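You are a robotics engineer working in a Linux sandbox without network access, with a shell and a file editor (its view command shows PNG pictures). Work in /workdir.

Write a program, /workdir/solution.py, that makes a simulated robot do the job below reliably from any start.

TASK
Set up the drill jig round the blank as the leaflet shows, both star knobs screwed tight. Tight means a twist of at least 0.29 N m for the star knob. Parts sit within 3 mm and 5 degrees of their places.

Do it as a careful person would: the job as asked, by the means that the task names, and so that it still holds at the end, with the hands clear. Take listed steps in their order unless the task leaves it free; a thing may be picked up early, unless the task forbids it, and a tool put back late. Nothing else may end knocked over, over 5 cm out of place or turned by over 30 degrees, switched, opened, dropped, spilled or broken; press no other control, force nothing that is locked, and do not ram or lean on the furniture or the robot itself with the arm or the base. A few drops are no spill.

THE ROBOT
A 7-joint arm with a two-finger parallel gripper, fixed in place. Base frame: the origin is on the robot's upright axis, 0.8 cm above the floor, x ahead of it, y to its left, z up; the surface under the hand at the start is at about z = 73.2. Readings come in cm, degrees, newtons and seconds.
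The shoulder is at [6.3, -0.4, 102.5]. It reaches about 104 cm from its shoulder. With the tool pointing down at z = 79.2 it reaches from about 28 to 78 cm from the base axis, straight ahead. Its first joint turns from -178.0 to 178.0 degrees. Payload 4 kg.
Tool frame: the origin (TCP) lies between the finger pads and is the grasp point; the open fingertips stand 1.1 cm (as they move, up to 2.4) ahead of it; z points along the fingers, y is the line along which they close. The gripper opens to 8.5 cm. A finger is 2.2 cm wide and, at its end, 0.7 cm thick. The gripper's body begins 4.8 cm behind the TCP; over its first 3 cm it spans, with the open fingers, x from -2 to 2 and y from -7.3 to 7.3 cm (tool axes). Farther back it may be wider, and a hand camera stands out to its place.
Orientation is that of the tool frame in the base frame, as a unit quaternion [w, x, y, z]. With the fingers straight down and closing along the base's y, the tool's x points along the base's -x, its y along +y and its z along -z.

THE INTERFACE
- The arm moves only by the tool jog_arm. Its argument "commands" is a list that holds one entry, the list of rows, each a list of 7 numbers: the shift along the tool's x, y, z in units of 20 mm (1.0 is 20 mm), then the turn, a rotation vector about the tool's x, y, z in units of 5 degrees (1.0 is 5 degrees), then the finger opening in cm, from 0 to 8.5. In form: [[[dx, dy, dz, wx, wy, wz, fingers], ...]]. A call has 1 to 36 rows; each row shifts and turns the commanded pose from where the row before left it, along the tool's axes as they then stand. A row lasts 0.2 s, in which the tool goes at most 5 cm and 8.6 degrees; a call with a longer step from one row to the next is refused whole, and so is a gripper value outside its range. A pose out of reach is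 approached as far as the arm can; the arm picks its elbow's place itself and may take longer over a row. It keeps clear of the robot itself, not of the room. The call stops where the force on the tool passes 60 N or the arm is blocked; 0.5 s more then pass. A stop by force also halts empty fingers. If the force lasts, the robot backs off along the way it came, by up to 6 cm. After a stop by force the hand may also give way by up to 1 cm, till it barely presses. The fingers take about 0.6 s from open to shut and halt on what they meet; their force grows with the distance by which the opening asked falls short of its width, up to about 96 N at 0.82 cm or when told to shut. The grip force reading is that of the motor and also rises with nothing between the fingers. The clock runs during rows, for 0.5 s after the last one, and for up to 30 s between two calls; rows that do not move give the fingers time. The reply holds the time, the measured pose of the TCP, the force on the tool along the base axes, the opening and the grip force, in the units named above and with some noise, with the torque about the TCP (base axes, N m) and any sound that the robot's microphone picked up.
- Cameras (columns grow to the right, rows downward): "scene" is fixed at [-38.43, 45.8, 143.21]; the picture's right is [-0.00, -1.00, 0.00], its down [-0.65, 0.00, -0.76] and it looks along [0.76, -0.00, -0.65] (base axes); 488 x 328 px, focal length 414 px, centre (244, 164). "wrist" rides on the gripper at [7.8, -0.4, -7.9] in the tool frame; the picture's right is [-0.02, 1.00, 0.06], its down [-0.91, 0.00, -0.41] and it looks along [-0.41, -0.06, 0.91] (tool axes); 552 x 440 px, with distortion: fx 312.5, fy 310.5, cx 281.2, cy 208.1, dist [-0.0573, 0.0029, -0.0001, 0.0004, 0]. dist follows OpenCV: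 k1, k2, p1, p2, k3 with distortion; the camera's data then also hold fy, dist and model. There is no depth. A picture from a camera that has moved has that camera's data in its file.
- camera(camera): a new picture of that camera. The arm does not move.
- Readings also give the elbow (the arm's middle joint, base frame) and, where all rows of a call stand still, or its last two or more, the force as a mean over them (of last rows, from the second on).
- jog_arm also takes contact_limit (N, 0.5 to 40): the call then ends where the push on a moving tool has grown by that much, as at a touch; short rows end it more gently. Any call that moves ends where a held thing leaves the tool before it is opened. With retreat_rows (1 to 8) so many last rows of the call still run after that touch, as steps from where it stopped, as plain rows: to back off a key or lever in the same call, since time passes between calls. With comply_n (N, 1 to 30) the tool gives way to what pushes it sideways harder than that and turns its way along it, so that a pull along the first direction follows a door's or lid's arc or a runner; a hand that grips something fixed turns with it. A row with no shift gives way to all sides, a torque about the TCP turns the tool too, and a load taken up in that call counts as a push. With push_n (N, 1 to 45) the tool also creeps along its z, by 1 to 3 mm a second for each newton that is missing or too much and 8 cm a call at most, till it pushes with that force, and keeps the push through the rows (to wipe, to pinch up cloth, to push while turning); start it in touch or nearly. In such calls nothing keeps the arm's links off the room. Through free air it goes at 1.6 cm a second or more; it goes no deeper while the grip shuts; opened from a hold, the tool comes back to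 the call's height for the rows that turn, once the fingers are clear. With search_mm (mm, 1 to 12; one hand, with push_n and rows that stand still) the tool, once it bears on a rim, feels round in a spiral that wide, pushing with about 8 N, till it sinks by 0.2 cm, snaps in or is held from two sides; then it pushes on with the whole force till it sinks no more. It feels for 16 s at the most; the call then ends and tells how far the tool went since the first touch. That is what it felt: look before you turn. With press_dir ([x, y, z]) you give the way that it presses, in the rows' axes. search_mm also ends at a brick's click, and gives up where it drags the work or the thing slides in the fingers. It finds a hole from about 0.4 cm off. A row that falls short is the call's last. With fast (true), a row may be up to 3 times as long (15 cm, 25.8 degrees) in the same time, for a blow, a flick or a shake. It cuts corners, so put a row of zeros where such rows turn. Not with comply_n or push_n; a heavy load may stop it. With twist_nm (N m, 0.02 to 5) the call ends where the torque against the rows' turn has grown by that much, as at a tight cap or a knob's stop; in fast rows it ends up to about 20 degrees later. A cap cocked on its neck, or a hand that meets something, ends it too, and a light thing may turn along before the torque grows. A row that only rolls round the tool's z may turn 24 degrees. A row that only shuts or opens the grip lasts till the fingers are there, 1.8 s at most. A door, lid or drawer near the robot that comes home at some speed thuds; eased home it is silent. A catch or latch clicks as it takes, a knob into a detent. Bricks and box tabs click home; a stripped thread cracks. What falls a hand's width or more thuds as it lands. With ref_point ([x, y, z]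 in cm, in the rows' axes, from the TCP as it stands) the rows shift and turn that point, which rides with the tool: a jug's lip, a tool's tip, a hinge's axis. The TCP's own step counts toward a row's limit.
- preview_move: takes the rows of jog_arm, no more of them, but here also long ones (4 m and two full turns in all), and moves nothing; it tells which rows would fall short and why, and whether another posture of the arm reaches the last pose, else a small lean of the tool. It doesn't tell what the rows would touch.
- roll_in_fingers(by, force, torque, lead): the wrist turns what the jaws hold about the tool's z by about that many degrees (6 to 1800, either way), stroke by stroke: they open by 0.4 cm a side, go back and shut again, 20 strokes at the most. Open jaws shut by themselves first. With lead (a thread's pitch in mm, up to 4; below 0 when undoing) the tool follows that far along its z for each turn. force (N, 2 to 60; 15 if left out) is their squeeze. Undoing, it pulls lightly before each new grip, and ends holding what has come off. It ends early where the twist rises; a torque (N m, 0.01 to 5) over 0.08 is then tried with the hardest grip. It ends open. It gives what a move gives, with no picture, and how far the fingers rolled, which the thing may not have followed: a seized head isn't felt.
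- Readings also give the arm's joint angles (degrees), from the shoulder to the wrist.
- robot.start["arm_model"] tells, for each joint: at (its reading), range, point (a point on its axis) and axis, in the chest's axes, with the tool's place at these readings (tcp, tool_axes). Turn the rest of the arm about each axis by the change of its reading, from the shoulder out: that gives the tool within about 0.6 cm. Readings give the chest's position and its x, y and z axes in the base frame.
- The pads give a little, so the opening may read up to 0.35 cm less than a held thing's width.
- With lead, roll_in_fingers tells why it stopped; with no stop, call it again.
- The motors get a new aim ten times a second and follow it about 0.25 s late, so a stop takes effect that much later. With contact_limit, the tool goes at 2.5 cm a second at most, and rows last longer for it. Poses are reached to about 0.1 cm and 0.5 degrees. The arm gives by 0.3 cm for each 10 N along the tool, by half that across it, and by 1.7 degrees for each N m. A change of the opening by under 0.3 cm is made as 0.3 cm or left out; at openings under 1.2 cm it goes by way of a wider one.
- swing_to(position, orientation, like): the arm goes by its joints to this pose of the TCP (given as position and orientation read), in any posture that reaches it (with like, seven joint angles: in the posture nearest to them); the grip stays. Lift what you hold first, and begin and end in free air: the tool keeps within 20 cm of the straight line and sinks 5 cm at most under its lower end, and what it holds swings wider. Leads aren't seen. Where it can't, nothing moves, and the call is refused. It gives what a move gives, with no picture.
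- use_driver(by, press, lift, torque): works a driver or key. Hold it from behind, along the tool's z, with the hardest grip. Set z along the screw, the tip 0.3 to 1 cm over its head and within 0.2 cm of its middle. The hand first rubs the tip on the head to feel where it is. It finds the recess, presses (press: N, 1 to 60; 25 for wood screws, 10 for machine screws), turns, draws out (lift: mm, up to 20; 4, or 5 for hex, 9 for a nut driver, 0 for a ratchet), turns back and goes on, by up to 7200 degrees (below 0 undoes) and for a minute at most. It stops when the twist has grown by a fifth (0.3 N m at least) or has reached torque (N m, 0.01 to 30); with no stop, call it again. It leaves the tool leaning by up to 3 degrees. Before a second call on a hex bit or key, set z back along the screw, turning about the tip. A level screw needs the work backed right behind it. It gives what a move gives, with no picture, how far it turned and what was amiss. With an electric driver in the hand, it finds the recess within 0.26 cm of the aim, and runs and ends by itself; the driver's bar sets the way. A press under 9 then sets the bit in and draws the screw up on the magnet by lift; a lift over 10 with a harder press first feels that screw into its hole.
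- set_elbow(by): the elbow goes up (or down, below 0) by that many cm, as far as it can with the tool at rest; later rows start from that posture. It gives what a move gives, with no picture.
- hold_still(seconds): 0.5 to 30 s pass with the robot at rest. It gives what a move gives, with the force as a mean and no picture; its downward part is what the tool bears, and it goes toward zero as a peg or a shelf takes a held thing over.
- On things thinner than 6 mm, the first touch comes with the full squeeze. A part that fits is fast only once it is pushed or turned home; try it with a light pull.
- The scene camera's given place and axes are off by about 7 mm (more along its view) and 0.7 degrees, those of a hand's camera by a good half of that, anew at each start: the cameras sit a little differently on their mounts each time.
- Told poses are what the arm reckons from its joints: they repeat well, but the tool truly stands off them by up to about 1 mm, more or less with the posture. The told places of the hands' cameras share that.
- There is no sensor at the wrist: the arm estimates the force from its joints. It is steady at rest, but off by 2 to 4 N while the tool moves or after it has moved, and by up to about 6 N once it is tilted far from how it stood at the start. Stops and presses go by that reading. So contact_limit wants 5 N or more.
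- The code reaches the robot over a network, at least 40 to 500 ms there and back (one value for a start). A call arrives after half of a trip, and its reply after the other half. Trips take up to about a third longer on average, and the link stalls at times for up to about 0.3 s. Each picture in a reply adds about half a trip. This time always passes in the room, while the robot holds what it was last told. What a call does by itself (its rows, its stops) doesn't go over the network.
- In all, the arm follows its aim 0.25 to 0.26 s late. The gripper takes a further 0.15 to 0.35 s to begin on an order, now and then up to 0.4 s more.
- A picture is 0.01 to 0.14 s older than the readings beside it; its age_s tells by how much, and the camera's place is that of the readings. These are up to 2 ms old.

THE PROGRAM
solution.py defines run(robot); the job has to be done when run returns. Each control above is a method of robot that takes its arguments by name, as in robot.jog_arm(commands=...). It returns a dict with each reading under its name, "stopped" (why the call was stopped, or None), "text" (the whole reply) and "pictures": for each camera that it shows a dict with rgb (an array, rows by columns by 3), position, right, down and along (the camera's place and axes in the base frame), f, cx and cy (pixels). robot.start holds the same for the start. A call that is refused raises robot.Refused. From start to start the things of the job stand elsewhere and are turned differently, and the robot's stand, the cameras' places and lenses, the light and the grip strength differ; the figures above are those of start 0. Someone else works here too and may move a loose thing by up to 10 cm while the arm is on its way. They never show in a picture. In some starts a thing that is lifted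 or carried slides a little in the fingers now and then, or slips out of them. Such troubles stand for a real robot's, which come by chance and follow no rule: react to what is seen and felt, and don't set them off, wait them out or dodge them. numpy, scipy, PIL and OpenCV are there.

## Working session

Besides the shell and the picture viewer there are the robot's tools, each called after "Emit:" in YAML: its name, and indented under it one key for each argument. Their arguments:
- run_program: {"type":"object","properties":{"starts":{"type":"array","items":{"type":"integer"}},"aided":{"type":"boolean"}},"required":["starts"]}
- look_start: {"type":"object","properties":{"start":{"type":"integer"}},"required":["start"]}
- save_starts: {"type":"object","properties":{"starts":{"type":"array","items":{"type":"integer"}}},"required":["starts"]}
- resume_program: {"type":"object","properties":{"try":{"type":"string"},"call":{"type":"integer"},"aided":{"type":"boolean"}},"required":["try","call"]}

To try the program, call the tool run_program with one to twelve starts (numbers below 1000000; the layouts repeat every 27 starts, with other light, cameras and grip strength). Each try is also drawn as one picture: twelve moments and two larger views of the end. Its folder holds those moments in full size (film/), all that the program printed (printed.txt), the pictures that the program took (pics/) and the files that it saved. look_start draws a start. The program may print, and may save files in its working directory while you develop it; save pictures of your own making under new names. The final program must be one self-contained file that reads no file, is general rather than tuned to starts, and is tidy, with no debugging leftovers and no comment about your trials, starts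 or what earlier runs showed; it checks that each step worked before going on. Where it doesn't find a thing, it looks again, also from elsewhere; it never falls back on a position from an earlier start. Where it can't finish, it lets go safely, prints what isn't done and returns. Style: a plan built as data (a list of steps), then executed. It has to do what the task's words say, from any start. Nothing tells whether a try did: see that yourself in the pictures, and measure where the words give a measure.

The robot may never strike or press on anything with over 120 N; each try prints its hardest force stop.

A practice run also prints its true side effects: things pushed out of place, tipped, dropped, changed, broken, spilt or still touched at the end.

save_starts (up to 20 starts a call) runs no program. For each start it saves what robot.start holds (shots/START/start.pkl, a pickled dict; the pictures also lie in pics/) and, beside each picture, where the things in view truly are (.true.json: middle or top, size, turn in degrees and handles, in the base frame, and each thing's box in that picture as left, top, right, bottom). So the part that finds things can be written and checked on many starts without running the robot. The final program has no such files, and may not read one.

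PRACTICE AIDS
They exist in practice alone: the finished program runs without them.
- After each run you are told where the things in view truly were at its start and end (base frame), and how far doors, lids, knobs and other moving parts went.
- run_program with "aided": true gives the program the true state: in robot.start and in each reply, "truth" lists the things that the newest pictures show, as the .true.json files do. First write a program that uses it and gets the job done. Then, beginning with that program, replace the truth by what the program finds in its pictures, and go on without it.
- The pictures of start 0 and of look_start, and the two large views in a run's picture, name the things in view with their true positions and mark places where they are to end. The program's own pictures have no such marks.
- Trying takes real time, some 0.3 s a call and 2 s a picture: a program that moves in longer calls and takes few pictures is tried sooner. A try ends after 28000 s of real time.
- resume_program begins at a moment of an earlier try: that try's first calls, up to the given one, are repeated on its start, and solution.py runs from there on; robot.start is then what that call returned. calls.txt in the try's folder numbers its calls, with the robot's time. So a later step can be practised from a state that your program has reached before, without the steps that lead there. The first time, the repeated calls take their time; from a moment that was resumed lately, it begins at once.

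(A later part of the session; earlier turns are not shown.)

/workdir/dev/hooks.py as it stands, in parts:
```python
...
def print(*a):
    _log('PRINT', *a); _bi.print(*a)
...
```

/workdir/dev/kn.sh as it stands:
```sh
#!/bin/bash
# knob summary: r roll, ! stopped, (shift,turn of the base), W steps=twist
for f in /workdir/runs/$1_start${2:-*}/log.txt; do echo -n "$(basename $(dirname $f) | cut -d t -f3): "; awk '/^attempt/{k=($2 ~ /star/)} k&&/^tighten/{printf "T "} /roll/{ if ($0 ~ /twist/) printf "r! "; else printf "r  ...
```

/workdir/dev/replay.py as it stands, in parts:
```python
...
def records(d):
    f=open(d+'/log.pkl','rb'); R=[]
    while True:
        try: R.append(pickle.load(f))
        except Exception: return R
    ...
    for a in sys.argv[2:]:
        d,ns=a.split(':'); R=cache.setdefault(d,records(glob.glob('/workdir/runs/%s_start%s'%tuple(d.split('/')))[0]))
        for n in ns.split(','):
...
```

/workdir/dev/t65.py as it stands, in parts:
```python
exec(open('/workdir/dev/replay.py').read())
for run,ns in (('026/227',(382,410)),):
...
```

Emit:
run_program:
  starts: [235,236,237,238,239,240,241,242,243,245,246,254]

```text
start 235: the program ran to its end; ended at 968 s after 425 calls; force stops 1, the hardest at 60 N; side effects: none; picture: runs/027_start235/film.png
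truly, at the start (base frame, cm): jig base middle [40.9, 44.8, 77.1], turned -45.0 degrees; locating pin middle [55.6, 15.5, 75.2], turned 85.0 degrees; rest button middle [26.9, 53.7, 74.7], turned 179.0 degrees; locating pin middle [29.4, 76.8, 75.2], turned -121.0 degrees; rest button middle [17.0, 62.0, 74.7], turned -65.0 degrees; aluminium blank middle [24.5, 66.1, 74.2], turned -29.0 degrees; bush plate middle [30.7, 35.8, 75.2], turned -40.0 degrees; gold drill bush middle [34.3, 60.3, 74.7], turned -72.0 degrees; black drill bush middle [35.0, 40.2, 74.7], turned -166.0 degrees; black drill bush middle [32.3, 56.1, 74.7], turned -140.0 degrees; gold drill bush middle [42.5, 19.7, 74.7], turned -59.0 degrees; spacer middle [31.8, 42.6, 75.0], turned 97.0 degrees; thick washer middle [52.6, 34.4, 75.3], turned 116.0 degrees; spacer middle [69.0, 27.8, 75.0], turned 164.0 degrees; thick washer middle [57.9, 29.1, 75.3], turned 142.0 degrees; star knob middle [41.9, 54.9, 75.1], turned 178.0 degrees
truly, at the end (base frame, cm): 
The jig is set up and both knobs are tight.

start 236: the program ran to its end; ended at 1272 s after 515 calls; force stops 0; side effects: none; picture: runs/027_start236/film.png
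truly, at the start (base frame, cm): jig base middle [31.7, 52.9, 77.2], turned -61.0 degrees; locating pin middle [25.8, 72.0, 75.2], turned 177.0 degrees; rest button middle [15.0, 56.6, 74.8], turned 42.0 degrees; locating pin middle [6.3, 65.8, 75.2], turned -108.0 degrees; rest button middle [26.3, 82.6, 74.8], turned -153.0 degrees; aluminium blank middle [19.6, 71.0, 74.2], turned -47.0 degrees; bush plate middle [22.8, 40.7, 75.4], turned 113.0 degrees; gold drill bush middle [37.3, 60.1, 74.8], turned 166.0 degrees; black drill bush middle [58.2, 39.5, 74.8], turned 140.0 degrees; black drill bush middle [15.7, 63.0, 74.8], turned 176.0 degrees; gold drill bush middle [21.7, 79.2, 74.8], turned 103.0 degrees; spacer middle [53.3, 38.0, 75.1], turned 96.0 degrees; thick washer middle [34.1, 34.2, 75.5], turned -5.0 degrees; spacer middle [24.6, 51.3, 75.1], turned -51.0 degrees; thick washer middle [41.7, 31.2, 75.5], turned 160.0 degrees; star knob middle [41.5, 55.4, 75.2], turned -128.0 degrees
truly, at the end (base frame, cm): jig base middle [32.3, 52.2, 77.2], turned -65.0 degrees; aluminium blank middle [32.3, 52.2, 77.1], turned -65.0 degrees; bush plate middle [32.2, 52.2, 78.7], turned 115.0 degrees; gold drill bush middle [34.0, 48.6, 79.2], turned 137.0 degrees; black drill bush middle [31.7, 53.4, 79.2], turned -150.0 degrees; black drill bush middle [32.8, 51.0, 79.2], turned -152.0 degrees; gold drill bush middle [30.5, 55.8, 79.2], turned 85.0 degrees; thick washer middle [35.9, 44.4, 79.4], turned -8.0 degrees; spacer middle [35.9, 44.4, 76.8], turned 16.0 degrees; thick washer middle [28.6, 59.9, 79.4], turned 179.0 degrees; star knob middle [35.9, 44.4, 81.2], turned 74.0 degrees; star knob middle [28.6, 60.0, 81.2], turned -155.0 degrees; drill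 jig leaflet middle [48.1, 68.3, 86.8], turned -44.0 degrees; plate rest middle [22.4, 42.5, 74.3], turned -60.0 degrees; pin rail middle [4.5, 61.0, 74.3], turned -46.0 degrees; washer pegs middle [38.0, 32.6, 74.7], turned -22.0 degrees
Picture 2 of the leaflet: the rest button is not where it was.
The jig is set up and both knobs are tight.

start 237: the program ran to its end; ended at 1220 s after 496 calls; force stops 0; side effects: none; picture: runs/027_start237/film.png
truly, at the start (base frame, cm): jig base middle [51.4, 40.3, 78.1], turned -58.0 degrees; locating pin middle [23.9, 61.3, 76.2], turned -124.0 degrees; rest button middle [70.2, 22.1, 75.7], turned 87.0 degrees; locating pin middle [25.6, 58.4, 76.2], turned 50.0 degrees; rest button middle [68.6, 27.2, 75.7], turned -16.0 degrees; aluminium blank middle [35.6, 63.5, 75.1], turned 123.0 degrees; bush plate middle [38.3, 33.7, 76.3], turned 127.0 degrees; gold drill bush middle [33.2, 55.0, 75.7], turned -159.0 degrees; black drill bush middle [14.4, 53.6, 75.7], turned 134.0 degrees; black drill bush middle [55.1, 13.8, 75.7], turned -94.0 degrees; gold drill bush middle [40.9, 41.2, 75.7], turned -12.0 degrees; spacer middle [31.0, 59.4, 76.0], turned -25.0 degrees; thick washer middle [62.9, 25.4, 76.3], turned -56.0 degrees; spacer middle [36.8, 47.2, 76.0], turned -136.0 degrees; thick washer middle [64.8, 17.9, 76.3], turned -104.0 degrees; star knob middle [56.3, 8.4, 76.1], turned -56.0 degrees
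truly, at the end (base frame, cm): jig base middle [51.4, 40.3, 78.1], turned -58.0 degrees; aluminium blank middle [51.4, 40.3, 78.1], turned 122.0 degrees; bush plate middle [51.4, 40.4, 79.7], turned 122.0 degrees; gold drill bush middle [49.2, 43.9, 80.2], turned -173.0 degrees; black drill bush middle [50.6, 41.5, 80.2], turned 167.0 degrees; black drill bush middle [52.1, 39.2, 80.2], turned -36.0 degrees; gold drill bush middle [53.6, 36.9, 80.2], turned -22.0 degrees; spacer middle [46.7, 47.8, 77.8], turned 24.0 degrees; thick washer middle [46.7, 47.8, 80.5], turned -45.0 degrees; star knob middle [46.7, 47.8, 82.3], turned -149.0 degrees; star knob middle [56.0, 32.8, 82.3], turned -110.0 degrees; drill jig leaflet middle [66.4, 56.1, 87.1], turned -50.0 degrees; plate rest middle [37.8, 34.8, 75.2], turned -42.0 degrees; pin rail middle [23.3, 51.2, 75.2], turned -50.0 degrees; washer pegs middle [63.9, 21.7, 75.5], turned -77.0 degrees
Picture 6 of the leaflet: the bush plate left the fingers.
The jig is set up and both knobs are tight.

start 238: the program ran to its end; ended at 1129 s after 459 calls; force stops 0; side effects: none; picture: runs/027_start238/film.png
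truly, at the start (base frame, cm): jig base middle [47.0, 50.8, 77.4], turned 121.0 degrees; locating pin middle [16.3, 66.4, 75.5], turned -75.0 degrees; rest button middle [59.4, 33.9, 75.0], turned 82.0 degrees; locating pin middle [23.3, 48.7, 75.5], turned -149.0 degrees; rest button middle [44.8, 37.5, 75.0], turned -76.0 degrees; aluminium blank middle [27.8, 75.3, 74.4], turned -46.0 degrees; bush plate middle [37.0, 33.4, 75.6], turned -54.0 degrees; gold drill bush middle [27.3, 58.4, 75.0], turned -17.0 degrees; black drill bush middle [21.0, 60.7, 75.0], turned -10.0 degrees; black drill bush middle [47.9, 24.7, 75.0], turned 129.0 degrees; gold drill bush middle [37.3, 66.7, 75.0], turned 46.0 degrees; spacer middle [21.5, 65.7, 75.3], turned -143.0 degrees; thick washer middle [50.4, 28.7, 75.6], turned -40.0 degrees; spacer middle [70.5, 37.9, 75.3], turned -58.0 degrees; thick washer middle [57.5, 25.5, 75.6], turned 169.0 degrees; star knob middle [28.5, 48.4, 75.4], turned -30.0 degrees
truly, at the end (base frame, cm): jig base middle [46.8, 51.1, 77.4], turned 120.0 degrees; aluminium blank middle [46.8, 51.1, 77.4], turned -60.0 degrees; bush plate middle [46.8, 51.1, 79.1], turned -60.0 degrees; gold drill bush middle [44.8, 54.7, 79.5], turned -37.0 degrees; black drill bush middle [46.2, 52.3, 79.5], turned 38.0 degrees; black drill bush middle [47.5, 49.9, 79.5], turned 176.0 degrees; gold drill bush middle [48.9, 47.5, 79.5], turned 34.0 degrees; thick washer middle [51.2, 43.4, 79.8], turned -35.0 degrees; spacer middle [51.2, 43.4, 77.1], turned 27.0 degrees; thick washer middle [42.4, 58.8, 79.8], turned -175.0 degrees; star knob middle [51.3, 43.4, 81.6], turned 128.0 degrees; star knob middle [42.4, 58.7, 81.6], turned -162.0 degrees;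 drill jig leaflet middle [57.4, 66.7, 88.0], turned -46.0 degrees; plate rest middle [37.2, 36.0, 74.5], turned -61.0 degrees; pin rail middle [14.0, 58.1, 75.6], turned -52.0 degrees; washer pegs middle [54.0, 27.1, 74.8], turned -25.0 degrees
The jig is set up and both knobs are tight.

start 239: the program ran to its end; ended at 1070 s after 423 calls; force stops 0; side effects: none; picture: runs/027_start239/film.png
truly, at the start (base frame, cm): jig base middle [43.2, 48.6, 78.2], turned -54.0 degrees; locating pin middle [36.1, 42.5, 76.2], turned 168.0 degrees; rest button middle [48.4, 19.9, 75.7], turned -19.0 degrees; locating pin middle [24.1, 73.6, 76.2], turned 166.0 degrees; rest button middle [19.1, 70.3, 75.7], turned 26.0 degrees; aluminium blank middle [30.5, 73.1, 75.1], turned -63.0 degrees; bush plate middle [33.9, 33.2, 76.1], turned 125.0 degrees; gold drill bush middle [28.3, 65.4, 75.7], turned 178.0 degrees; black drill bush middle [58.9, 37.9, 75.7], turned 113.0 degrees; black drill bush middle [22.2, 45.2, 75.7], turned -22.0 degrees; gold drill bush middle [43.5, 61.5, 75.7], turned -59.0 degrees; spacer middle [25.2, 60.0, 76.0], turned -153.0 degrees; thick washer middle [54.9, 29.8, 76.3], turned 121.0 degrees; spacer middle [28.2, 52.2, 76.0], turned 126.0 degrees; thick washer middle [57.1, 21.8, 76.3], turned 84.0 degrees; star knob middle [54.6, 46.9, 76.1], turned 127.0 degrees
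truly, at the end (base frame, cm): jig base middle [43.2, 48.6, 78.2], turned -54.0 degrees; aluminium blank middle [43.2, 48.7, 78.2], turned -54.0 degrees; bush plate middle [43.2, 48.7, 79.9], turned 126.0 degrees; gold drill bush middle [40.7, 52.2, 80.4], turned 161.0 degrees; black drill bush middle [44.1, 47.5, 80.4], turned -147.0 degrees; black drill bush middle [42.3, 49.9, 80.4], turned 31.0 degrees; gold drill bush middle [45.8, 45.2, 80.4], turned 4.0 degrees; spacer middle [37.7, 56.1, 77.9], turned -113.0 degrees; thick washer middle [48.7, 41.1, 80.7], turned -163.0 degrees; thick washer middle [37.7, 56.1, 80.7], turned 138.0 degrees; star knob middle [48.7, 41.1, 82.6], turned 53.0 degrees; star knob middle [37.7, 56.1, 82.6], turned 100.0 degrees; drill jig leaflet middle [60.6, 60.6, 88.2], turned -51.0 degrees; plate rest middle [33.6, 35.1, 75.0], turned -45.0 degrees; pin rail middle [15.8, 59.0, 75.1], turned -52.0 degrees; washer pegs middle [56.0, 25.9, 75.5], turned -76.0 degrees
The jig is set up and both knobs are tight.

start 240: the program ran to its end; ended at 1567 s after 620 calls; force stops 1, the hardest at 60 N; side effects: none; picture: runs/027_start240/film.png
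truly, at the start (base frame, cm): jig base middle [57.5, 32.6, 77.7], turned -70.0 degrees; locating pin middle [71.2, 5.5, 75.7], turned -47.0 degrees; rest button middle [45.5, 45.0, 75.3], turned -105.0 degrees; locating pin middle [45.9, 39.3, 75.7], turned 99.0 degrees; rest button middle [45.8, 61.2, 75.3], turned -62.0 degrees; aluminium blank middle [53.8, 52.1, 74.7], turned -43.0 degrees; bush plate middle [43.4, 26.5, 75.9], turned 100.0 degrees; gold drill bush middle [67.4, 63.0, 75.3], turned -152.0 degrees; black drill bush middle [39.2, 38.3, 75.3], turned -157.0 degrees; black drill bush middle [35.0, 48.6, 75.3], turned -14.0 degrees; gold drill bush middle [84.0, 11.1, 75.3], turned -46.0 degrees; spacer middle [64.5, 14.7, 75.6], turned -154.0 degrees; thick washer middle [54.7, 10.5, 75.8], turned 97.0 degrees; spacer middle [47.2, 50.8, 75.6], turned 30.0 degrees; thick washer middle [57.5, 2.8, 75.8], turned -84.0 degrees; star knob middle [50.5, 2.0, 75.7], turned 154.0 degrees
truly, at the end (base frame, cm): jig base middle [57.5, 32.6, 77.7], turned -71.0 degrees; aluminium blank middle [57.5, 32.6, 77.6], turned -71.0 degrees; bush plate middle [57.5, 32.7, 79.3], turned 109.0 degrees; gold drill bush middle [58.9, 28.8, 79.7], turned 172.0 degrees; black drill bush middle [58.0, 31.4, 79.7], turned -96.0 degrees; black drill bush middle [57.1, 34.0, 79.7], turned -136.0 degrees; gold drill bush middle [56.2, 36.5, 79.7], turned -26.0 degrees; thick washer middle [54.7, 40.9, 80.0], turned -23.0 degrees; star knob middle [54.6, 40.9, 81.8], turned 29.0 degrees; star knob middle [60.4, 24.4, 81.8], turned -118.0 degrees; plate rest middle [46.0, 25.7, 74.8], turned -75.0 degrees; pin rail middle [38.9, 51.8, 75.9], turned -76.0 degrees;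 drill jig leaflet middle [78.4, 40.9, 86.7], turned -74.0 degrees; washer pegs middle [56.1, 6.7, 75.0], turned -70.0 degrees
Picture 2 of the leaflet: the fingers missed the rest button.
Picture 2 of the leaflet: the fingers met something on their way to the rest button.
Picture 2 of the leaflet: the fingers met something on their way to the rest button.
Picture 2 of the leaflet: the fingers met something on their way to the rest button.
The jig is set up and both knobs are tight.

start 241: the program ran to its end; ended at 1263 s after 495 calls; force stops 0; side effects: none; picture: runs/027_start241/film.png
truly, at the start (base frame, cm): jig base middle [49.7, 42.7, 78.5], turned -49.0 degrees; locating pin middle [18.8, 58.9, 76.6], turned -153.0 degrees; rest button middle [38.9, 40.8, 76.1], turned 10.0 degrees; locating pin middle [26.0, 40.6, 76.6], turned 57.0 degrees; rest button middle [70.2, 23.3, 76.1], turned 113.0 degrees; aluminium blank middle [36.5, 56.3, 75.6], turned -136.0 degrees; bush plate middle [36.6, 33.3, 76.7], turned -54.0 degrees; gold drill bush middle [46.4, 24.3, 76.1], turned -73.0 degrees; black drill bush middle [36.9, 45.3, 76.1], turned 173.0 degrees; black drill bush middle [30.0, 66.5, 76.1], turned 66.0 degrees; gold drill bush middle [40.3, 69.5, 76.1], turned -154.0 degrees; spacer middle [26.8, 54.9, 76.4], turned 165.0 degrees; thick washer middle [56.3, 26.7, 76.7], turned -5.0 degrees; spacer middle [31.0, 61.0, 76.4], turned -129.0 degrees; thick washer middle [63.6, 24.9, 76.7], turned -20.0 degrees; star knob middle [55.6, 13.3, 76.5], turned -33.0 degrees
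truly, at the end (base frame, cm): 
Picture 3 of the leaflet: the locating pin is not where it was.
The jig is set up and both knobs are tight.

start 242: the program ran to its end; ended at 1114 s after 400 calls; force stops 0; side effects: none; picture: runs/027_start242/film.png
truly, at the start (base frame, cm): jig base middle [57.8, 30.2, 78.6], turned -37.0 degrees; locating pin middle [50.1, 10.4, 76.6], turned -10.0 degrees; rest button middle [57.6, 10.2, 76.1], turned 12.0 degrees; locating pin middle [80.8, 17.7, 76.6], turned 95.0 degrees; rest button middle [38.1, 51.2, 76.1], turned -148.0 degrees; aluminium blank middle [52.6, 67.3, 75.6], turned 21.0 degrees; bush plate middle [40.2, 28.2, 76.6], turned 140.0 degrees; gold drill bush middle [54.8, 20.9, 76.1], turned 22.0 degrees; black drill bush middle [41.3, 42.5, 76.1], turned -71.0 degrees; black drill bush middle [41.3, 58.7, 76.1], turned -45.0 degrees; gold drill bush middle [41.8, 48.0, 76.1], turned -139.0 degrees; spacer middle [57.7, 2.1, 76.4], turned 57.0 degrees; thick washer middle [68.9, 17.7, 76.8], turned -58.0 degrees; spacer middle [51.8, 53.4, 76.4], turned 32.0 degrees; thick washer middle [71.6, 10.1, 76.8], turned -98.0 degrees; star knob middle [48.7, 45.5, 76.5], turned -4.0 degrees
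truly, at the end (base frame, cm): jig base middle [57.8, 30.3, 78.6], turned -37.0 degrees; aluminium blank middle [57.9, 30.3, 78.5], turned -38.0 degrees; bush plate middle [57.9, 30.3, 80.2], turned 142.0 degrees; gold drill bush middle [61.2, 27.7, 80.6], turned 22.0 degrees; black drill bush middle [59.0, 29.4, 80.6], turned -156.0 degrees; black drill bush middle [56.8, 31.1, 80.6], turned -143.0 degrees; gold drill bush middle [54.6, 32.8, 80.6], turned -153.0 degrees; spacer middle [50.8, 35.6, 78.2], turned 22.0 degrees; thick washer middle [64.9, 24.9, 80.9], turned -58.0 degrees; thick washer middle [50.8, 35.6, 80.9], turned -14.0 degrees; star knob middle [64.9, 24.9, 82.7], turned 44.0 degrees; star knob middle [50.8, 35.6, 82.7], turned 118.0 degrees; plate rest middle [42.4, 28.0, 75.6], turned -55.0 degrees; drill jig leaflet middle [72.6, 47.9, 87.6], turned -56.0 degrees; pin rail middle [28.0, 46.5, 76.7], turned -59.0 degrees; washer pegs middle [70.2, 13.9, 76.0], turned -70.0 degrees
The jig is set up and both knobs are tight.

start 243: the program ran to its end; ended at 1229 s after 495 calls; force stops 0; side effects: none; picture: runs/027_start243/film.png
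truly, at the start (base frame, cm): jig base middle [42.3, 53.0, 76.7], turned -41.0 degrees; locating pin middle [69.6, 44.6, 74.8], turned -61.0 degrees; rest button middle [5.5, 62.1, 74.3], turned 57.0 degrees; locating pin middle [27.7, 57.7, 74.8], turned -15.0 degrees; rest button middle [56.0, 45.5, 74.3], turned -102.0 degrees; aluminium blank middle [15.4, 72.7, 73.8], turned 39.0 degrees; bush plate middle [36.1, 44.5, 74.9], turned 138.0 degrees; gold drill bush middle [26.8, 63.6, 74.3], turned -7.0 degrees; black drill bush middle [44.7, 30.4, 74.3], turned 65.0 degrees; black drill bush middle [49.1, 31.2, 74.3], turned 178.0 degrees; gold drill bush middle [41.7, 63.1, 74.3], turned 85.0 degrees; spacer middle [41.1, 66.6, 74.7], turned -61.0 degrees; thick washer middle [51.3, 39.3, 75.0], turned 126.0 degrees; spacer middle [19.1, 64.9, 74.7], turned -161.0 degrees; thick washer middle [55.8, 32.3, 75.0], turned -77.0 degrees; star knob middle [28.1, 69.0, 74.7], turned -165.0 degrees
truly, at the end (base frame, cm): jig base middle [42.2, 53.0, 76.7], turned -42.0 degrees; rest button middle [43.3, 54.2, 75.0], turned 64.0 degrees; aluminium blank middle [42.2, 53.0, 76.6], turned 138.0 degrees; bush plate middle [42.2, 53.0, 78.2], turned 139.0 degrees; gold drill bush middle [39.3, 55.6, 78.6], turned -22.0 degrees; black drill bush middle [41.3, 53.9, 78.6], turned 166.0 degrees; black drill bush middle [43.2, 52.1, 78.6], turned 100.0 degrees; gold drill bush middle [45.2, 50.4, 78.6], turned 79.0 degrees; thick washer middle [48.5, 47.4, 78.9], turned 119.0 degrees; spacer middle [35.9, 58.6, 76.3], turned -104.0 degrees; thick washer middle [36.0, 58.6, 78.9], turned -10.0 degrees; star knob middle [48.5, 47.4, 80.6], turned -63.0 degrees; star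 knob middle [35.9, 58.6, 80.6], turned -39.0 degrees; plate rest middle [35.9, 43.3, 73.9], turned -59.0 degrees; drill jig leaflet middle [54.2, 72.5, 86.9], turned -41.0 degrees; pin rail middle [12.5, 60.8, 73.9], turned -41.0 degrees
Picture 4 of the leaflet: the blank left the fingers.
Picture 4 of the leaflet: the blank is not where it was.
The jig is set up and both knobs are tight.

start 245: the program ran to its end; ended at 1156 s after 469 calls; force stops 0; side effects: none; picture: runs/027_start245/film.png
truly, at the start (base frame, cm): jig base middle [33.9, 54.3, 78.0], turned -47.0 degrees; locating pin middle [7.6, 76.2, 76.0], turned -172.0 degrees; rest button middle [41.8, 28.6, 75.4], turned -97.0 degrees; locating pin middle [16.1, 77.3, 76.0], turned -96.0 degrees; rest button middle [-4.0, 57.4, 75.4], turned 132.0 degrees; aluminium blank middle [46.5, 36.9, 74.9], turned 157.0 degrees; bush plate middle [21.4, 40.7, 75.9], turned 159.0 degrees; gold drill bush middle [14.7, 58.3, 75.4], turned -42.0 degrees; black drill bush middle [51.1, 43.9, 75.4], turned -33.0 degrees; black drill bush middle [11.5, 61.8, 75.4], turned -8.0 degrees; gold drill bush middle [20.1, 54.3, 75.4], turned -144.0 degrees; spacer middle [30.0, 45.7, 75.8], turned 52.0 degrees; thick washer middle [15.0, 65.8, 75.9], turned 136.0 degrees; spacer middle [35.0, 31.2, 75.8], turned 47.0 degrees; thick washer middle [9.4, 71.5, 75.9], turned -55.0 degrees; star knob middle [46.5, 23.8, 75.9], turned 35.0 degrees
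truly, at the end (base frame, cm): jig base middle [34.0, 54.4, 78.0], turned -47.0 degrees; aluminium blank middle [34.0, 54.5, 78.0], turned -47.0 degrees; bush plate middle [34.0, 54.5, 79.7], turned 133.0 degrees; gold drill bush middle [31.0, 57.7, 80.2], turned -65.0 degrees; black drill bush middle [35.0, 53.4, 80.2], turned 52.0 degrees; black drill bush middle [33.0, 55.5, 80.2], turned 88.0 degrees; gold drill bush middle [36.9, 51.3, 80.2], turned -156.0 degrees; thick washer middle [40.3, 47.6, 80.5], turned -172.0 degrees; spacer middle [27.6, 61.4, 77.7], turned 128.0 degrees; thick washer middle [27.6, 61.3, 80.5], turned -19.0 degrees; star knob middle [27.6, 61.3, 82.4], turned -82.0 degrees; star knob middle [40.3, 47.5, 82.4], turned -172.0 degrees; drill jig leaflet middle [44.7, 69.7, 88.6], turned -37.0 degrees; washer pegs middle [12.2, 68.6, 75.1], turned 133.0 degrees; plate rest middle [22.3, 41.6, 74.8], turned -28.0 degrees; pin rail middle [3.7, 55.6, 74.9], turned -37.0 degrees
Picture 7 of the leaflet: the gold bush is not in its seat.
The jig is set up and both knobs are tight.

start 246: the program ran to its end; ended at 995 s after 417 calls; force stops 0; side effects: none; picture: runs/027_start246/film.png
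truly, at the start (base frame, cm): jig base middle [33.3, 50.5, 77.5], turned -22.0 degrees; locating pin middle [5.7, 69.6, 75.6], turned 81.0 degrees; rest button middle [4.7, 51.6, 75.1], turned -20.0 degrees; locating pin middle [12.5, 59.3, 75.6], turned 26.0 degrees; rest button middle [4.4, 64.6, 75.1], turned 172.0 degrees; aluminium blank middle [16.7, 69.6, 74.6], turned -54.0 degrees; bush plate middle [25.1, 40.1, 75.7], turned -15.0 degrees; gold drill bush middle [29.5, 64.6, 75.1], turned -137.0 degrees; black drill bush middle [10.2, 62.1, 75.1], turned 76.0 degrees; black drill bush middle [34.0, 32.0, 75.1], turned 159.0 degrees; gold drill bush middle [16.4, 49.7, 75.1], turned 81.0 degrees; spacer middle [42.3, 55.9, 75.4], turned 66.0 degrees; thick washer middle [46.3, 32.8, 75.7], turned 109.0 degrees; spacer middle [18.0, 55.6, 75.4], turned -108.0 degrees; thick washer middle [51.0, 27.1, 75.7], turned -42.0 degrees; star knob middle [34.4, 62.4, 75.5], turned -19.0 degrees
truly, at the end (base frame, cm): jig base middle [33.5, 51.2, 77.5], turned -25.0 degrees; aluminium blank middle [33.5, 51.3, 77.5], turned 155.0 degrees; bush plate middle [33.5, 51.2, 79.1], turned -25.0 degrees; gold drill bush middle [29.8, 52.9, 79.5], turned 173.0 degrees; black drill bush middle [32.3, 51.8, 79.5], turned 168.0 degrees; black drill bush middle [34.8, 50.7, 79.5], turned 98.0 degrees; gold drill bush middle [37.2, 49.5, 79.5], turned 30.0 degrees; spacer middle [41.4, 47.5, 77.2], turned -44.0 degrees; thick washer middle [41.4, 47.6, 79.8], turned 83.0 degrees; thick washer middle [25.7, 54.9, 79.8], turned 28.0 degrees; star knob middle [41.4, 47.6, 81.6], turned -110.0 degrees; star knob middle [25.6, 54.9, 81.6], turned -25.0 degrees; plate rest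 middle [24.7, 41.5, 74.6], turned -34.0 degrees; pin rail middle [6.6, 57.5, 74.6], turned -40.0 degrees; drill jig leaflet middle [48.6, 69.1, 88.0], turned -40.0 degrees; washer pegs middle [48.6, 29.9, 74.9], turned -51.0 degrees
The jig is set up and both knobs are tight.

start 254: the program ran to its end; ended at 1126 s after 457 calls; force stops 0; side effects: none; picture: runs/027_start254/film.png
truly, at the start (base frame, cm): jig base middle [60.0, 19.7, 76.9], turned -92.0 degrees; locating pin middle [58.3, 48.7, 74.8], turned -94.0 degrees; rest button middle [38.4, -3.4, 74.3], turned 161.0 degrees; locating pin middle [46.0, 34.4, 74.8], turned 132.0 degrees; rest button middle [54.3, 43.1, 74.3], turned 61.0 degrees; aluminium blank middle [69.9, 40.6, 73.7], turned 68.0 degrees; bush plate middle [44.2, 20.2, 74.7], turned 87.0 degrees; gold drill bush middle [77.3, 44.2, 74.3], turned 94.0 degrees; black drill bush middle [61.0, 36.8, 74.3], turned -131.0 degrees; black drill bush middle [63.2, 46.2, 74.3], turned -13.0 degrees; gold drill bush middle [59.0, 0.1, 74.3], turned -59.0 degrees; spacer middle [53.5, 37.9, 74.7], turned 86.0 degrees; thick washer middle [46.8, -0.3, 74.8], turned 88.0 degrees; spacer middle [54.5, -6.2, 74.7], turned -108.0 degrees; thick washer middle [44.5, -8.5, 74.8], turned 68.0 degrees; star knob middle [74.9, -10.6, 74.7], turned 20.0 degrees
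truly, at the end (base frame, cm): jig base middle [60.1, 19.7, 76.9], turned -92.0 degrees; aluminium blank middle [60.0, 19.7, 76.9], turned 88.0 degrees; bush plate middle [60.1, 19.7, 78.6], turned 88.0 degrees; gold drill bush middle [60.2, 24.1, 79.1], turned 133.0 degrees; black drill bush middle [60.0, 18.2, 79.1], turned -92.0 degrees; black drill bush middle [60.1, 21.2, 79.1], turned 39.0 degrees; gold drill bush middle [59.9, 15.3, 79.1], turned -43.0 degrees; thick washer middle [59.7, 10.3, 79.4], turned 131.0 degrees; spacer middle [60.4, 29.2, 76.5], turned -20.0 degrees; thick washer middle [60.4, 29.1, 79.4], turned 120.0 degrees; star knob middle [59.7, 10.3, 81.3], turned -91.0 degrees; star knob middle [60.4, 29.1, 81.3], turned -92.0 degrees; plate rest middle [45.6, 19.9, 73.6], turned -110.0 degrees; drill jig leaflet middle [81.2, 16.4, 86.8], turned -102.0 degrees; pin rail middle [50.9, 47.4, 73.8], turned -102.0 degrees; washer pegs middle [45.7, -4.5, 74.0], turned -106.0 degrees
Picture 9 of the leaflet: the star knob is not where it was.
The jig is set up and both knobs are tight.
```

```bash
cd /workdir && for s in 235 240; do echo == $s; n=$(grep -n -i -E "60|passed" runs/027_start$s/log.txt | grep -i -E "stopped|force|passed" | head -3 | cut -d: -f1); echo $n; done; grep -h -o -E "(stopped|ended)[^J]*" runs/027_start235/log.txt runs/027_start240/log.txt | sed 's/[0-9.]\+/N/g' | sort | uniq -c | sort -rn | head; echo; grep -n -E "^(pick|drag|set_down|PRINT)|refind" runs/027_start254/log.txt | tail -8 | cut -c1-170; dev/kn.sh 027 | cut -c1-170
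```

```text
== 235
451 541 572
== 240
761 767 773

528:  refind <star knob [75.04 50.72 72.99] y19.3 t0.0 m0.87> view => None 
529:PRINT Picture 9 of the leaflet: the star knob is not where it was.
561:pick <star knob [66.97 49.59 72.99] y20.7 t0.0 m0.86> <[66.91 49.55 76.89] [38.65 12.    0.  ]>
565:  refind <star knob [66.97 49.59 72.99] y20.7 t0.0 m0.86> view => <star knob [66.9  49.51 72.99] y20.0 t0.0 m0.60> 
570:set_down
575:pick <star knob [60.46 40.14 72.99] y12.0 t0.0 m0.60> <[60.46 40.14 76.85] [36. -0.  0.]>
579:  refind <star knob [60.46 40.14 72.99] y12.0 t0.0 m0.60> view => <star knob [60.61 40.17 72.99] y11.9 t0.0 m0.62> 
651:PRINT The jig is set up and both knobs are tight.
235: T r r r! W18=0.72 h0.08 | T r r r! W9=0.18 r! W11=0.80 h0.07 | 
236: T r r r! W8=0.12 r! (0.7,-1) W18=0.67 h0.08 | T r r r! W8=0.17 r! W17=0.73 h0.12 | 
237: T r r r! W8=0.14 r! W7=0.70 h0.10 | T r r r! W18=0.66 h0.08 | 
238: T r r r! W18=0.68 h0.02 | T r r r! W18=0.59 W4=0.71 h0.13 | 
239: T r r r! W17=0.74 h0.09 | T r r r! W16=0.70 h0.05 | 
240: T r r r! W8=0.14 r! W8=0.71 h0.08 | T r r r! W18=0.59 h0.04 | 
241: T r r r r! W8=0.20 r! W13=0.82 h-0.08 | T r r r! W18=0.55 W5=0.72 h-0.02 | 
242: T r r r! W17=0.74 h0.10 | T r r r! W18=0.67 h0.35 | 
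243: T r r r! W9=0.15 r! W8=0.71 h0.04 | T r r r! W16=0.72 h-0.10 | 
245: T r r r! W17=0.71 h0.09 | T r r r! W18=0.61 h0.12 | 
246: T r r r! W18=0.66 (0.7,-4) h0.05 | T r r r! W15=0.71 h0.22 | 
254: T r r r! W18=0.65 h0.15 | [the star knob is not where it was.] T r r r! W14=0.71 h0.18 | 
```

```bash
cd /workdir && cat > dev/t66.py <<'E'
exec(open('/workdir/dev/replay.py').read())
import re,collections
for run in sys.argv[1:]:
    R=records('/workdir/runs/%s_start%s'%tuple(run.split('/'))); C=collections.defaultdict(list)
    for i,(n,k,o) in enumerate(R):
        if o.get('stopped'): C[re.sub(r'[\d.]+','N',o['stopped'])[:130]].append(i)
    for k,v in C.items(): print(run,len(v),v[:4],k)
E
python3 dev/t66.py 027/235 027/240
```

```text
027/235 22 [40, 53, 65, 70] stopped in row N: the force on the tool changed by as much as was asked; the commanded pose now lies on the row's line, as far alo
027/235 1 [146] stopped in row N: the force on the tool passed its limit at N N (the readings are from after the stop); the commanded pose is now 
027/235 3 [307, 369, 397] the twist at the wrist rose to the torque asked for
027/240 32 [65, 90, 103, 130] stopped in row N: the force on the tool changed by as much as was asked; the commanded pose now lies on the row's line, as far alo
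027/240 1 [131] stopped in row N: the force on the tool passed its limit at N N (the readings are from after the stop); the commanded pose is now 
027/240 3 [506, 533, 585] the twist at the wrist rose to the torque asked for
```

```bash
cd /workdir && f=runs/027_start235/log.txt; n=$(grep -n "^    146 " $f | cut -d: -f1); sed -n "$((n-16)),$((n+6))p" $f | cut -c1-200; echo; f=runs/027_start240/log.txt; grep -n -E "^(attempt|pick|drag|set_down|insert|PRINT)|refind|inspect" $f | head -34 | cut -c1-170;  n=$(grep -n "^    131 " $f | cut -d: -f1); sed -n "$((n-4)),$((n+2))p" $f | cut -c1-200
```

```text
    130 t209 jog_ n2 g0.0  -> <[37.2  48.51 78.  ] [128.56  -0.    -0.26]> F[ 2. -2.  1.] M[ 0.52 -0.06  0.15] op1.68/52    J[ 46  54 -22  76  22  54  56]
    131 t210 jog_ n1 g2.8  -> <[37.11 48.53 77.99] [128.56  -0.41   0.06]> F[-1. -1. -0.] M[ 0.25 -0.13  0.13] op2.76/0    J[ 46  54 -22  76  22  54  56]
    132 t212 jog_ n2 g2.8  -> <[37.1  48.58 79.62] [128.56  -0.    -0.26]> F[ 0.  0. -1.] M[ 0.05 -0.03 -0.02] op2.76/0    J[ 46  53 -22  76  22  56  56]
    133 t213 jog_ n1 g1.0  -> <[37.11 48.58 79.63] [128.56  -0.    -0.26]> F[ 0.  0. -1.] M[ 0.04 -0.01 -0.02] op1.03/0    J[ 46  53 -22  76  22  56  56]
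    134 t215 jog_ n11 g1.0 {'contact_limit': 8} -> <[37.12 48.47 78.92] [128.56  -0.1   -0.05]> F[-0. -1.  1.] M[ 0.12 -0.01  0.01] op1.03/0  as was asked; the commanded pose now lies on the row's lin
    135 t216 jog_ n2 g1.0  -> <[37.15 48.53 78.91] [128.56  -0.    -0.26]> F[-1. -1.  4.] M[ 0.05 -0.07  0.01] op1.03/1    J[ 46  53 -22  76  22  55  56]
    136 t217 jog_ n2 g1.0  -> <[37.14 48.52 78.9 ] [128.56   0.05  -0.36]> F[-0. -1.  6.] M[ 0.06 -0.07  0.01] op1.03/1    J[ 46  53 -22  76  22  54  56]
    137 t218 jog_ n2 g1.0  -> <[37.14 48.51 78.89] [128.56   0.15  -0.57]> F[-1. -1. 11.] M[ 0.05 -0.05  0.01] op1.03/0    J[ 46  53 -22  77  22  54  56]
    138 t219 jog_ n2 g1.0  -> <[37.13 48.5  78.88] [128.56   0.24  -0.77]> F[-0. -0. 13.] M[ 0.07 -0.07  0.02] op1.03/0    J[ 46  53 -22  77  22  54  56]
    139 t220 jog_ n2 g1.0  -> <[37.13 48.5  78.87] [128.56   0.24  -0.77]> F[-1. -1. 16.] M[ 0.03 -0.04  0.01] op1.03/1    J[ 46  53 -22  77  22  53  56]
    140 t221 jog_ n2 g1.0  -> <[37.13 48.49 78.87] [128.56   0.19  -0.93]> F[-1. -1. 19.] M[ 0.03 -0.03 -0.01] op1.03/0    J[ 46  53 -22  77  22  53  56]
    141 t222 jog_ n2 g1.0  -> <[37.13 48.49 78.87] [128.56   0.19  -0.93]> F[-1. -1. 22.] M[-0.01 -0.02  0.02] op1.03/1    J[ 46  53 -22  77  22  53  56]
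    142 t223 jog_ n2 g1.0  -> <[37.13 48.48 78.86] [128.56   0.29  -1.13]> F[-1. -1. 25.] M[0.   0.01 0.01] op1.08/1    J[ 46  53 -22  77  22  53  56]
    143 t224 jog_ n2 g1.0  -> <[37.13 48.48 78.86] [128.56   0.29  -1.13]> F[-2. -2. 28.] M[-0.02  0.01  0.01] op1.08/1    J[ 46  53 -22  77  22  53  56]
    144 t225 jog_ n2 g1.0  -> <[37.09 48.48 78.86] [128.57   0.39  -1.34]> F[-1. -2. 32.] M[-0.03  0.03  0.02] op1.08/3    J[ 46  53 -22  78  22  52  56]
    145 t226 jog_ n2 g1.0  -> <[37.1  48.48 78.86] [128.57   0.44  -1.44]> F[-2. -2. 29.] M[-0.13 -0.05  0.  ] op1.08/2    J[ 46  53 -22  78  22  52  56]
    146 t227 jog_ n2 g1.0  -> <[37.04 48.44 78.9 ] [128.57   0.65  -1.09]> F[-2. -1.  3.] M[0.02 0.   0.08] op1.03/0 at 60 N (the readings are from after the stop); the commanded pose is now the measu
    147 t228 jog_ n1 g0.0  -> <[37.13 48.53 78.94] [128.57   0.6   -1.24]> F[-2. -2.  3.] M[ 0.24 -0.07  0.01] op0.77/52    J[ 45  53 -22  78  22  53  56]
  check_tip <locating pin [37.14 48.58 74.27] y134.8 t0.0 m0.94> => None tip 0.811
    148 t230 jog_ n1 g3.0  -> <[37.14 48.54 78.81] [128.57   0.65  -1.09]> F[ 0. -2. -0.] M[0.35 0.03 0.2 ] op3.00/0    J[ 45  53 -22  78  22  53  56]
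  press #3:locating pin => -0.01 
attempt #4:blank
pick <blank [24.49 66.11 73.61] y150.5 t0.0 m1.00> <[24.49 66.11 75.93] [150.53  -0.     0.  ]>

49:attempt #0:rest button
50:pick <rest button [45.49 45.   74.07] y15.4 t0.0 m0.85> <[45.49 45.   77.88] [27.42 -0.    0.  ]>
53:  refind <rest button [45.49 45.   74.07] y15.4 t0.0 m0.85> view => <rest button [45.52 44.98 74.07] y0.0 t0.0 m0.90> 
57:PRINT Picture 2 of the leaflet: the fingers missed the rest button.
85:  inspect <rest button [42.18 50.3  74.13] y154.1 t24.4 m0.60> => <rest button [42.24 49.55 74.91] y123.4 t88.4 m0.66> 
103:attempt #0:rest button
104:pick <rest button [42.24 49.55 74.91] y123.4 t88.4 m0.66> <[40.4  51.39 77.07] [116.89 -43.49 -13.84]>
107:  refind <rest button [42.24 49.55 74.91] y123.4 t88.4 m0.66> view => <rest button [42.24 49.55 74.91] y123.4 t88.4 m0.66> 
110:PRINT Picture 2 of the leaflet: the fingers met something on their way to the rest button.
135:  inspect <rest button [41.27 50.76 75.95] y-77.4 t167.3 m0.39> => <rest button [42.25 49.54 74.89] y123.1 t87.5 m0.64> 
153:attempt #0:rest button
154:drag <rest button [42.25 49.54 74.89] y123.1 t87.5 m0.64>
166:  inspect <rest button [43.65 47.12 74.89] y123.1 t87.5 m0.64> => <rest button [43.57 47.27 74.98] y-57.0 t91.1 m0.69> 
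167:pick <rest button [43.57 47.27 74.98] y-57.0 t91.1 m0.69> <[42.23 49.11 77.08] [125.99 -27.13   0.  ]>
170:  refind <rest button [43.57 47.27 74.98] y-57.0 t91.1 m0.69> view => <rest button [43.57 47.27 74.98] y-57.0 t91.1 m0.69> 
173:PRINT Picture 2 of the leaflet: the fingers met something on their way to the rest button.
199:  inspect <rest button [43.64 47.29 75.15] y-56.4 t92.4 m0.65> => <rest button [43.57 47.27 74.93] y122.9 t89.7 m0.74> 
217:attempt #0:rest button
218:drag <rest button [43.57 47.27 74.93] y122.9 t89.7 m0.74>
231:  inspect <rest button [45.55 45.29 74.93] y122.9 t89.7 m0.74> => <rest button [43.86 47.41 74.54] y126.0 t70.9 m0.75> 
232:pick <rest button [43.86 47.41 74.54] y126.0 t70.9 m0.75> <[42.78 48.85 77.41] [126.68 -26.87   0.  ]>
235:  refind <rest button [43.86 47.41 74.54] y126.0 t70.9 m0.75> view => <rest button [43.86 47.41 74.54] y126.0 t70.9 m0.75> 
238:PRINT Picture 2 of the leaflet: the fingers met something on their way to the rest button.
264:  inspect <rest button [43.86 47.38 74.6 ] y126.0 t72.2 m0.80> => <rest button [43.84 47.42 74.5 ] y126.0 t69.3 m0.81> 
282:attempt #0:rest button
283:drag <rest button [43.84 47.42 74.5 ] y126.0 t69.3 m0.81>
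297:  inspect <rest button [45.24 45.   74.5 ] y126.0 t69.3 m0.81> => <rest button [42.13 51.01 75.5 ] y-71.7 t105.4 m0.51> 
298:pick <rest button [42.13 51.01 75.5 ] y-71.7 t105.4 m0.51> <[41.14 51.88 77.27] [13.86 -0.    0.  ]>
302:  refind <rest button [42.13 51.01 75.5 ] y-71.7 t105.4 m0.51> view => <rest button [42.13 51.01 75.5 ] y-71.7 t105.4 m0.51> 
307:set_down
320:  inspect <rest button [65.5   6.94 74.94] y6.0 t90.0 m0.51> => <rest button [65.46  9.23 74.88] y-84.7 t86.9 m0.69> 
321:pick <rest button [65.46  9.23 74.88] y-84.7 t86.9 m0.69> <[65.74  6.71 76.87] [96.31 42.95  0.  ]>
324:  refind <rest button [65.46  9.23 74.88] y-84.7 t86.9 m0.69> view => <rest button [65.46  9.23 74.88] y-84.7 t86.9 m0.69> 
329:set_down
drag <rest button [43.57 47.27 74.93] y122.9 t89.7 m0.74>
    128 t350 set_ n1 g0.0 {'by': 30} -> <[41.62 49.94 87.99] [152.46   0.05  -0.22]> F[-0.  1.  0.] M[-0.07 -0.06 -0.13] op8.48/0   SHORT J[ 50  50 -10  61   8  70  93]
    129 t355 jog_ n17 g0.0  -> <[42.95 48.26 81.28] [45.03 -0.15 -0.06]> F[ 0.  1. -1.] M[ 0.02 -0.01 -0.09] op0.00/34    J[ 59  53  13  67 -12  61   0]
    130 t360 jog_ n28 g0.0 {'contact_limit': 8} -> <[43.01 48.23 78.21] [45.03 -0.15 -0.06]> F[0. 2. 0.] M[-0.36  0.03 -0.13] op0.00/34  as was asked; the commanded pose now lies on the row's line, as
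    131 t364 jog_ n14 g0.0 {'push_n': 25} -> <[44.37 47.36 77.54] [45.03  0.58  0.5 ]> F[1. 1. 3.] M[-0.16 -0.03 -0.18] op0.00/0 at 60 N (the readings are from after the stop); the commanded pose is n
    132 t364 jog_ n1 g0.0  -> <[44.29 47.34 81.49] [45.03  0.54  0.4 ]> F[ 0.  1. -0.] M[-0.14  0.06 -0.15] op0.00/0    J[ 57  53  13  68 -13  60   2]
    133 t368 jog_ n15 g8.5  -> <[45.46 44.11 87.69] [-50.16   0.15  -0.06]> F[2. 2. 1.] M[-0.29  0.16 -0.13] op8.52/0    J[ 65  50  35  68 -28  70 -80]
```

```bash
cd /workdir && f=runs/027_start240/log.txt; sed -n '51,57p;105,110p;168,173p' $f | cut -c1-170; a=$(sed -n 52p $f | awk '{print $1}'); b=$(sed -n 106p $f | awk '{print $1}'); c=$(sed -n 169p $f | awk '{print $1}'); d=$(sed -n 234p $f | awk '{print $1}'); e=$(sed -n 301p $f | awk '{print $1}'); g=$(sed -n 84p $f | awk '{print $1}'); python3 dev/replay.py 3 027/240:$a,$g,$b,$c,$d,$e
```

```text
    31 t72 jog_ n12 g4.0  -> <[45.55 45.03 82.45] [27.54  0.28  0.17]> F[0. 1. 1.] M[-0.1   0.13 -0.04] op4.04/0    J[ 58  51  18  70 -16  61 -10]
    32 pic 16
  refind <rest button [45.49 45.   74.07] y15.4 t0.0 m0.85> view => <rest button [45.52 44.98 74.07] y0.0 t0.0 m0.90> 
    33 t74 jog_ n4 g3.0 {'contact_limit': 12} -> <[45.49 44.96 80.91] [27.07 -0.25 -0.06]> F[0. 1. 1.] M[-0.06  0.12 -0.21] op3.04/0    J[ 58  53  18  70 -17  60 -10]
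    34 t76 jog_ n8 g3.0 {'contact_limit': 12} -> <[45.54 44.99 77.95] [27.66  0.14  0.08]> F[0. 2. 1.] M[-0.09 -0.01 -0.1 ] op3.04/0    J[ 57  55  17  72 -17  56 -10]
    35 t78 jog_ n1 g0.0  -> <[45.52 45.02 77.96] [27.66  0.17  0.2 ]> F[-0.  2.  1.] M[-0.06 -0.03 -0.08] op0.00/46    J[ 57  55  17  72 -17  56 -10]
PRINT Picture 2 of the leaflet: the fingers missed the rest button.
    62 t156 jog_ n15 g4.0  -> <[40.43 51.39 81.62] [117.18 -43.72 -13.44]> F[-1.  1. -3.] M[-0.21 -0.14 -0.05] op4.04/0    J[74 72 -2 40 40 93 41]
    63 pic 28
  refind <rest button [42.24 49.55 74.91] y123.4 t88.4 m0.66> view => <rest button [42.24 49.55 74.91] y123.4 t88.4 m0.66> 
    64 t158 jog_ n4 g3.0 {'contact_limit': 12} -> <[40.42 51.45 80.39] [116.82 -43.47 -13.88]> F[-1. -1.  4.] M[-0.1  -0.01 -0.04] op3.04/0    J[74 73 -2 40 40 92 40]
    65 t159 jog_ n9 g3.0 {'contact_limit': 12} -> <[40.47 51.47 80.4 ] [116.98 -43.57 -13.72]> F[0. 0. 0.] M[-0.14  0.04 -0.21] op3.04/0  as was asked; the commanded pose
PRINT Picture 2 of the leaflet: the fingers met something on their way to the rest button.
    100 t270 jog_ n10 g4.0  -> <[42.15 49.1  81.55] [126.07 -27.22   0.18]> F[-0.  0. -1.] M[ 0.09  0.14 -0.04] op4.08/0    J[65 64 -1 49 24 82 54]
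    101 pic 43
  refind <rest button [43.57 47.27 74.98] y-57.0 t91.1 m0.69> view => <rest button [43.57 47.27 74.98] y-57.0 t91.1 m0.69> 
    102 t272 jog_ n4 g3.0 {'contact_limit': 12} -> <[42.23 49.17 80.2 ] [125.96 -27.2    0.15]> F[-1.  2.  0.] M[-0.35 -0.19  0.04] op3.04/0    J[65 65 -1 49 24 81 54]
    103 t273 jog_ n8 g3.0 {'contact_limit': 12} -> <[42.24 49.16 80.2 ] [126.11 -27.17   0.34]> F[0. 2. 0.] M[-0.15  0.04 -0.2 ] op3.08/0  as was asked; the commanded pos
PRINT Picture 2 of the leaflet: the fingers met something on their way to the rest button.
```

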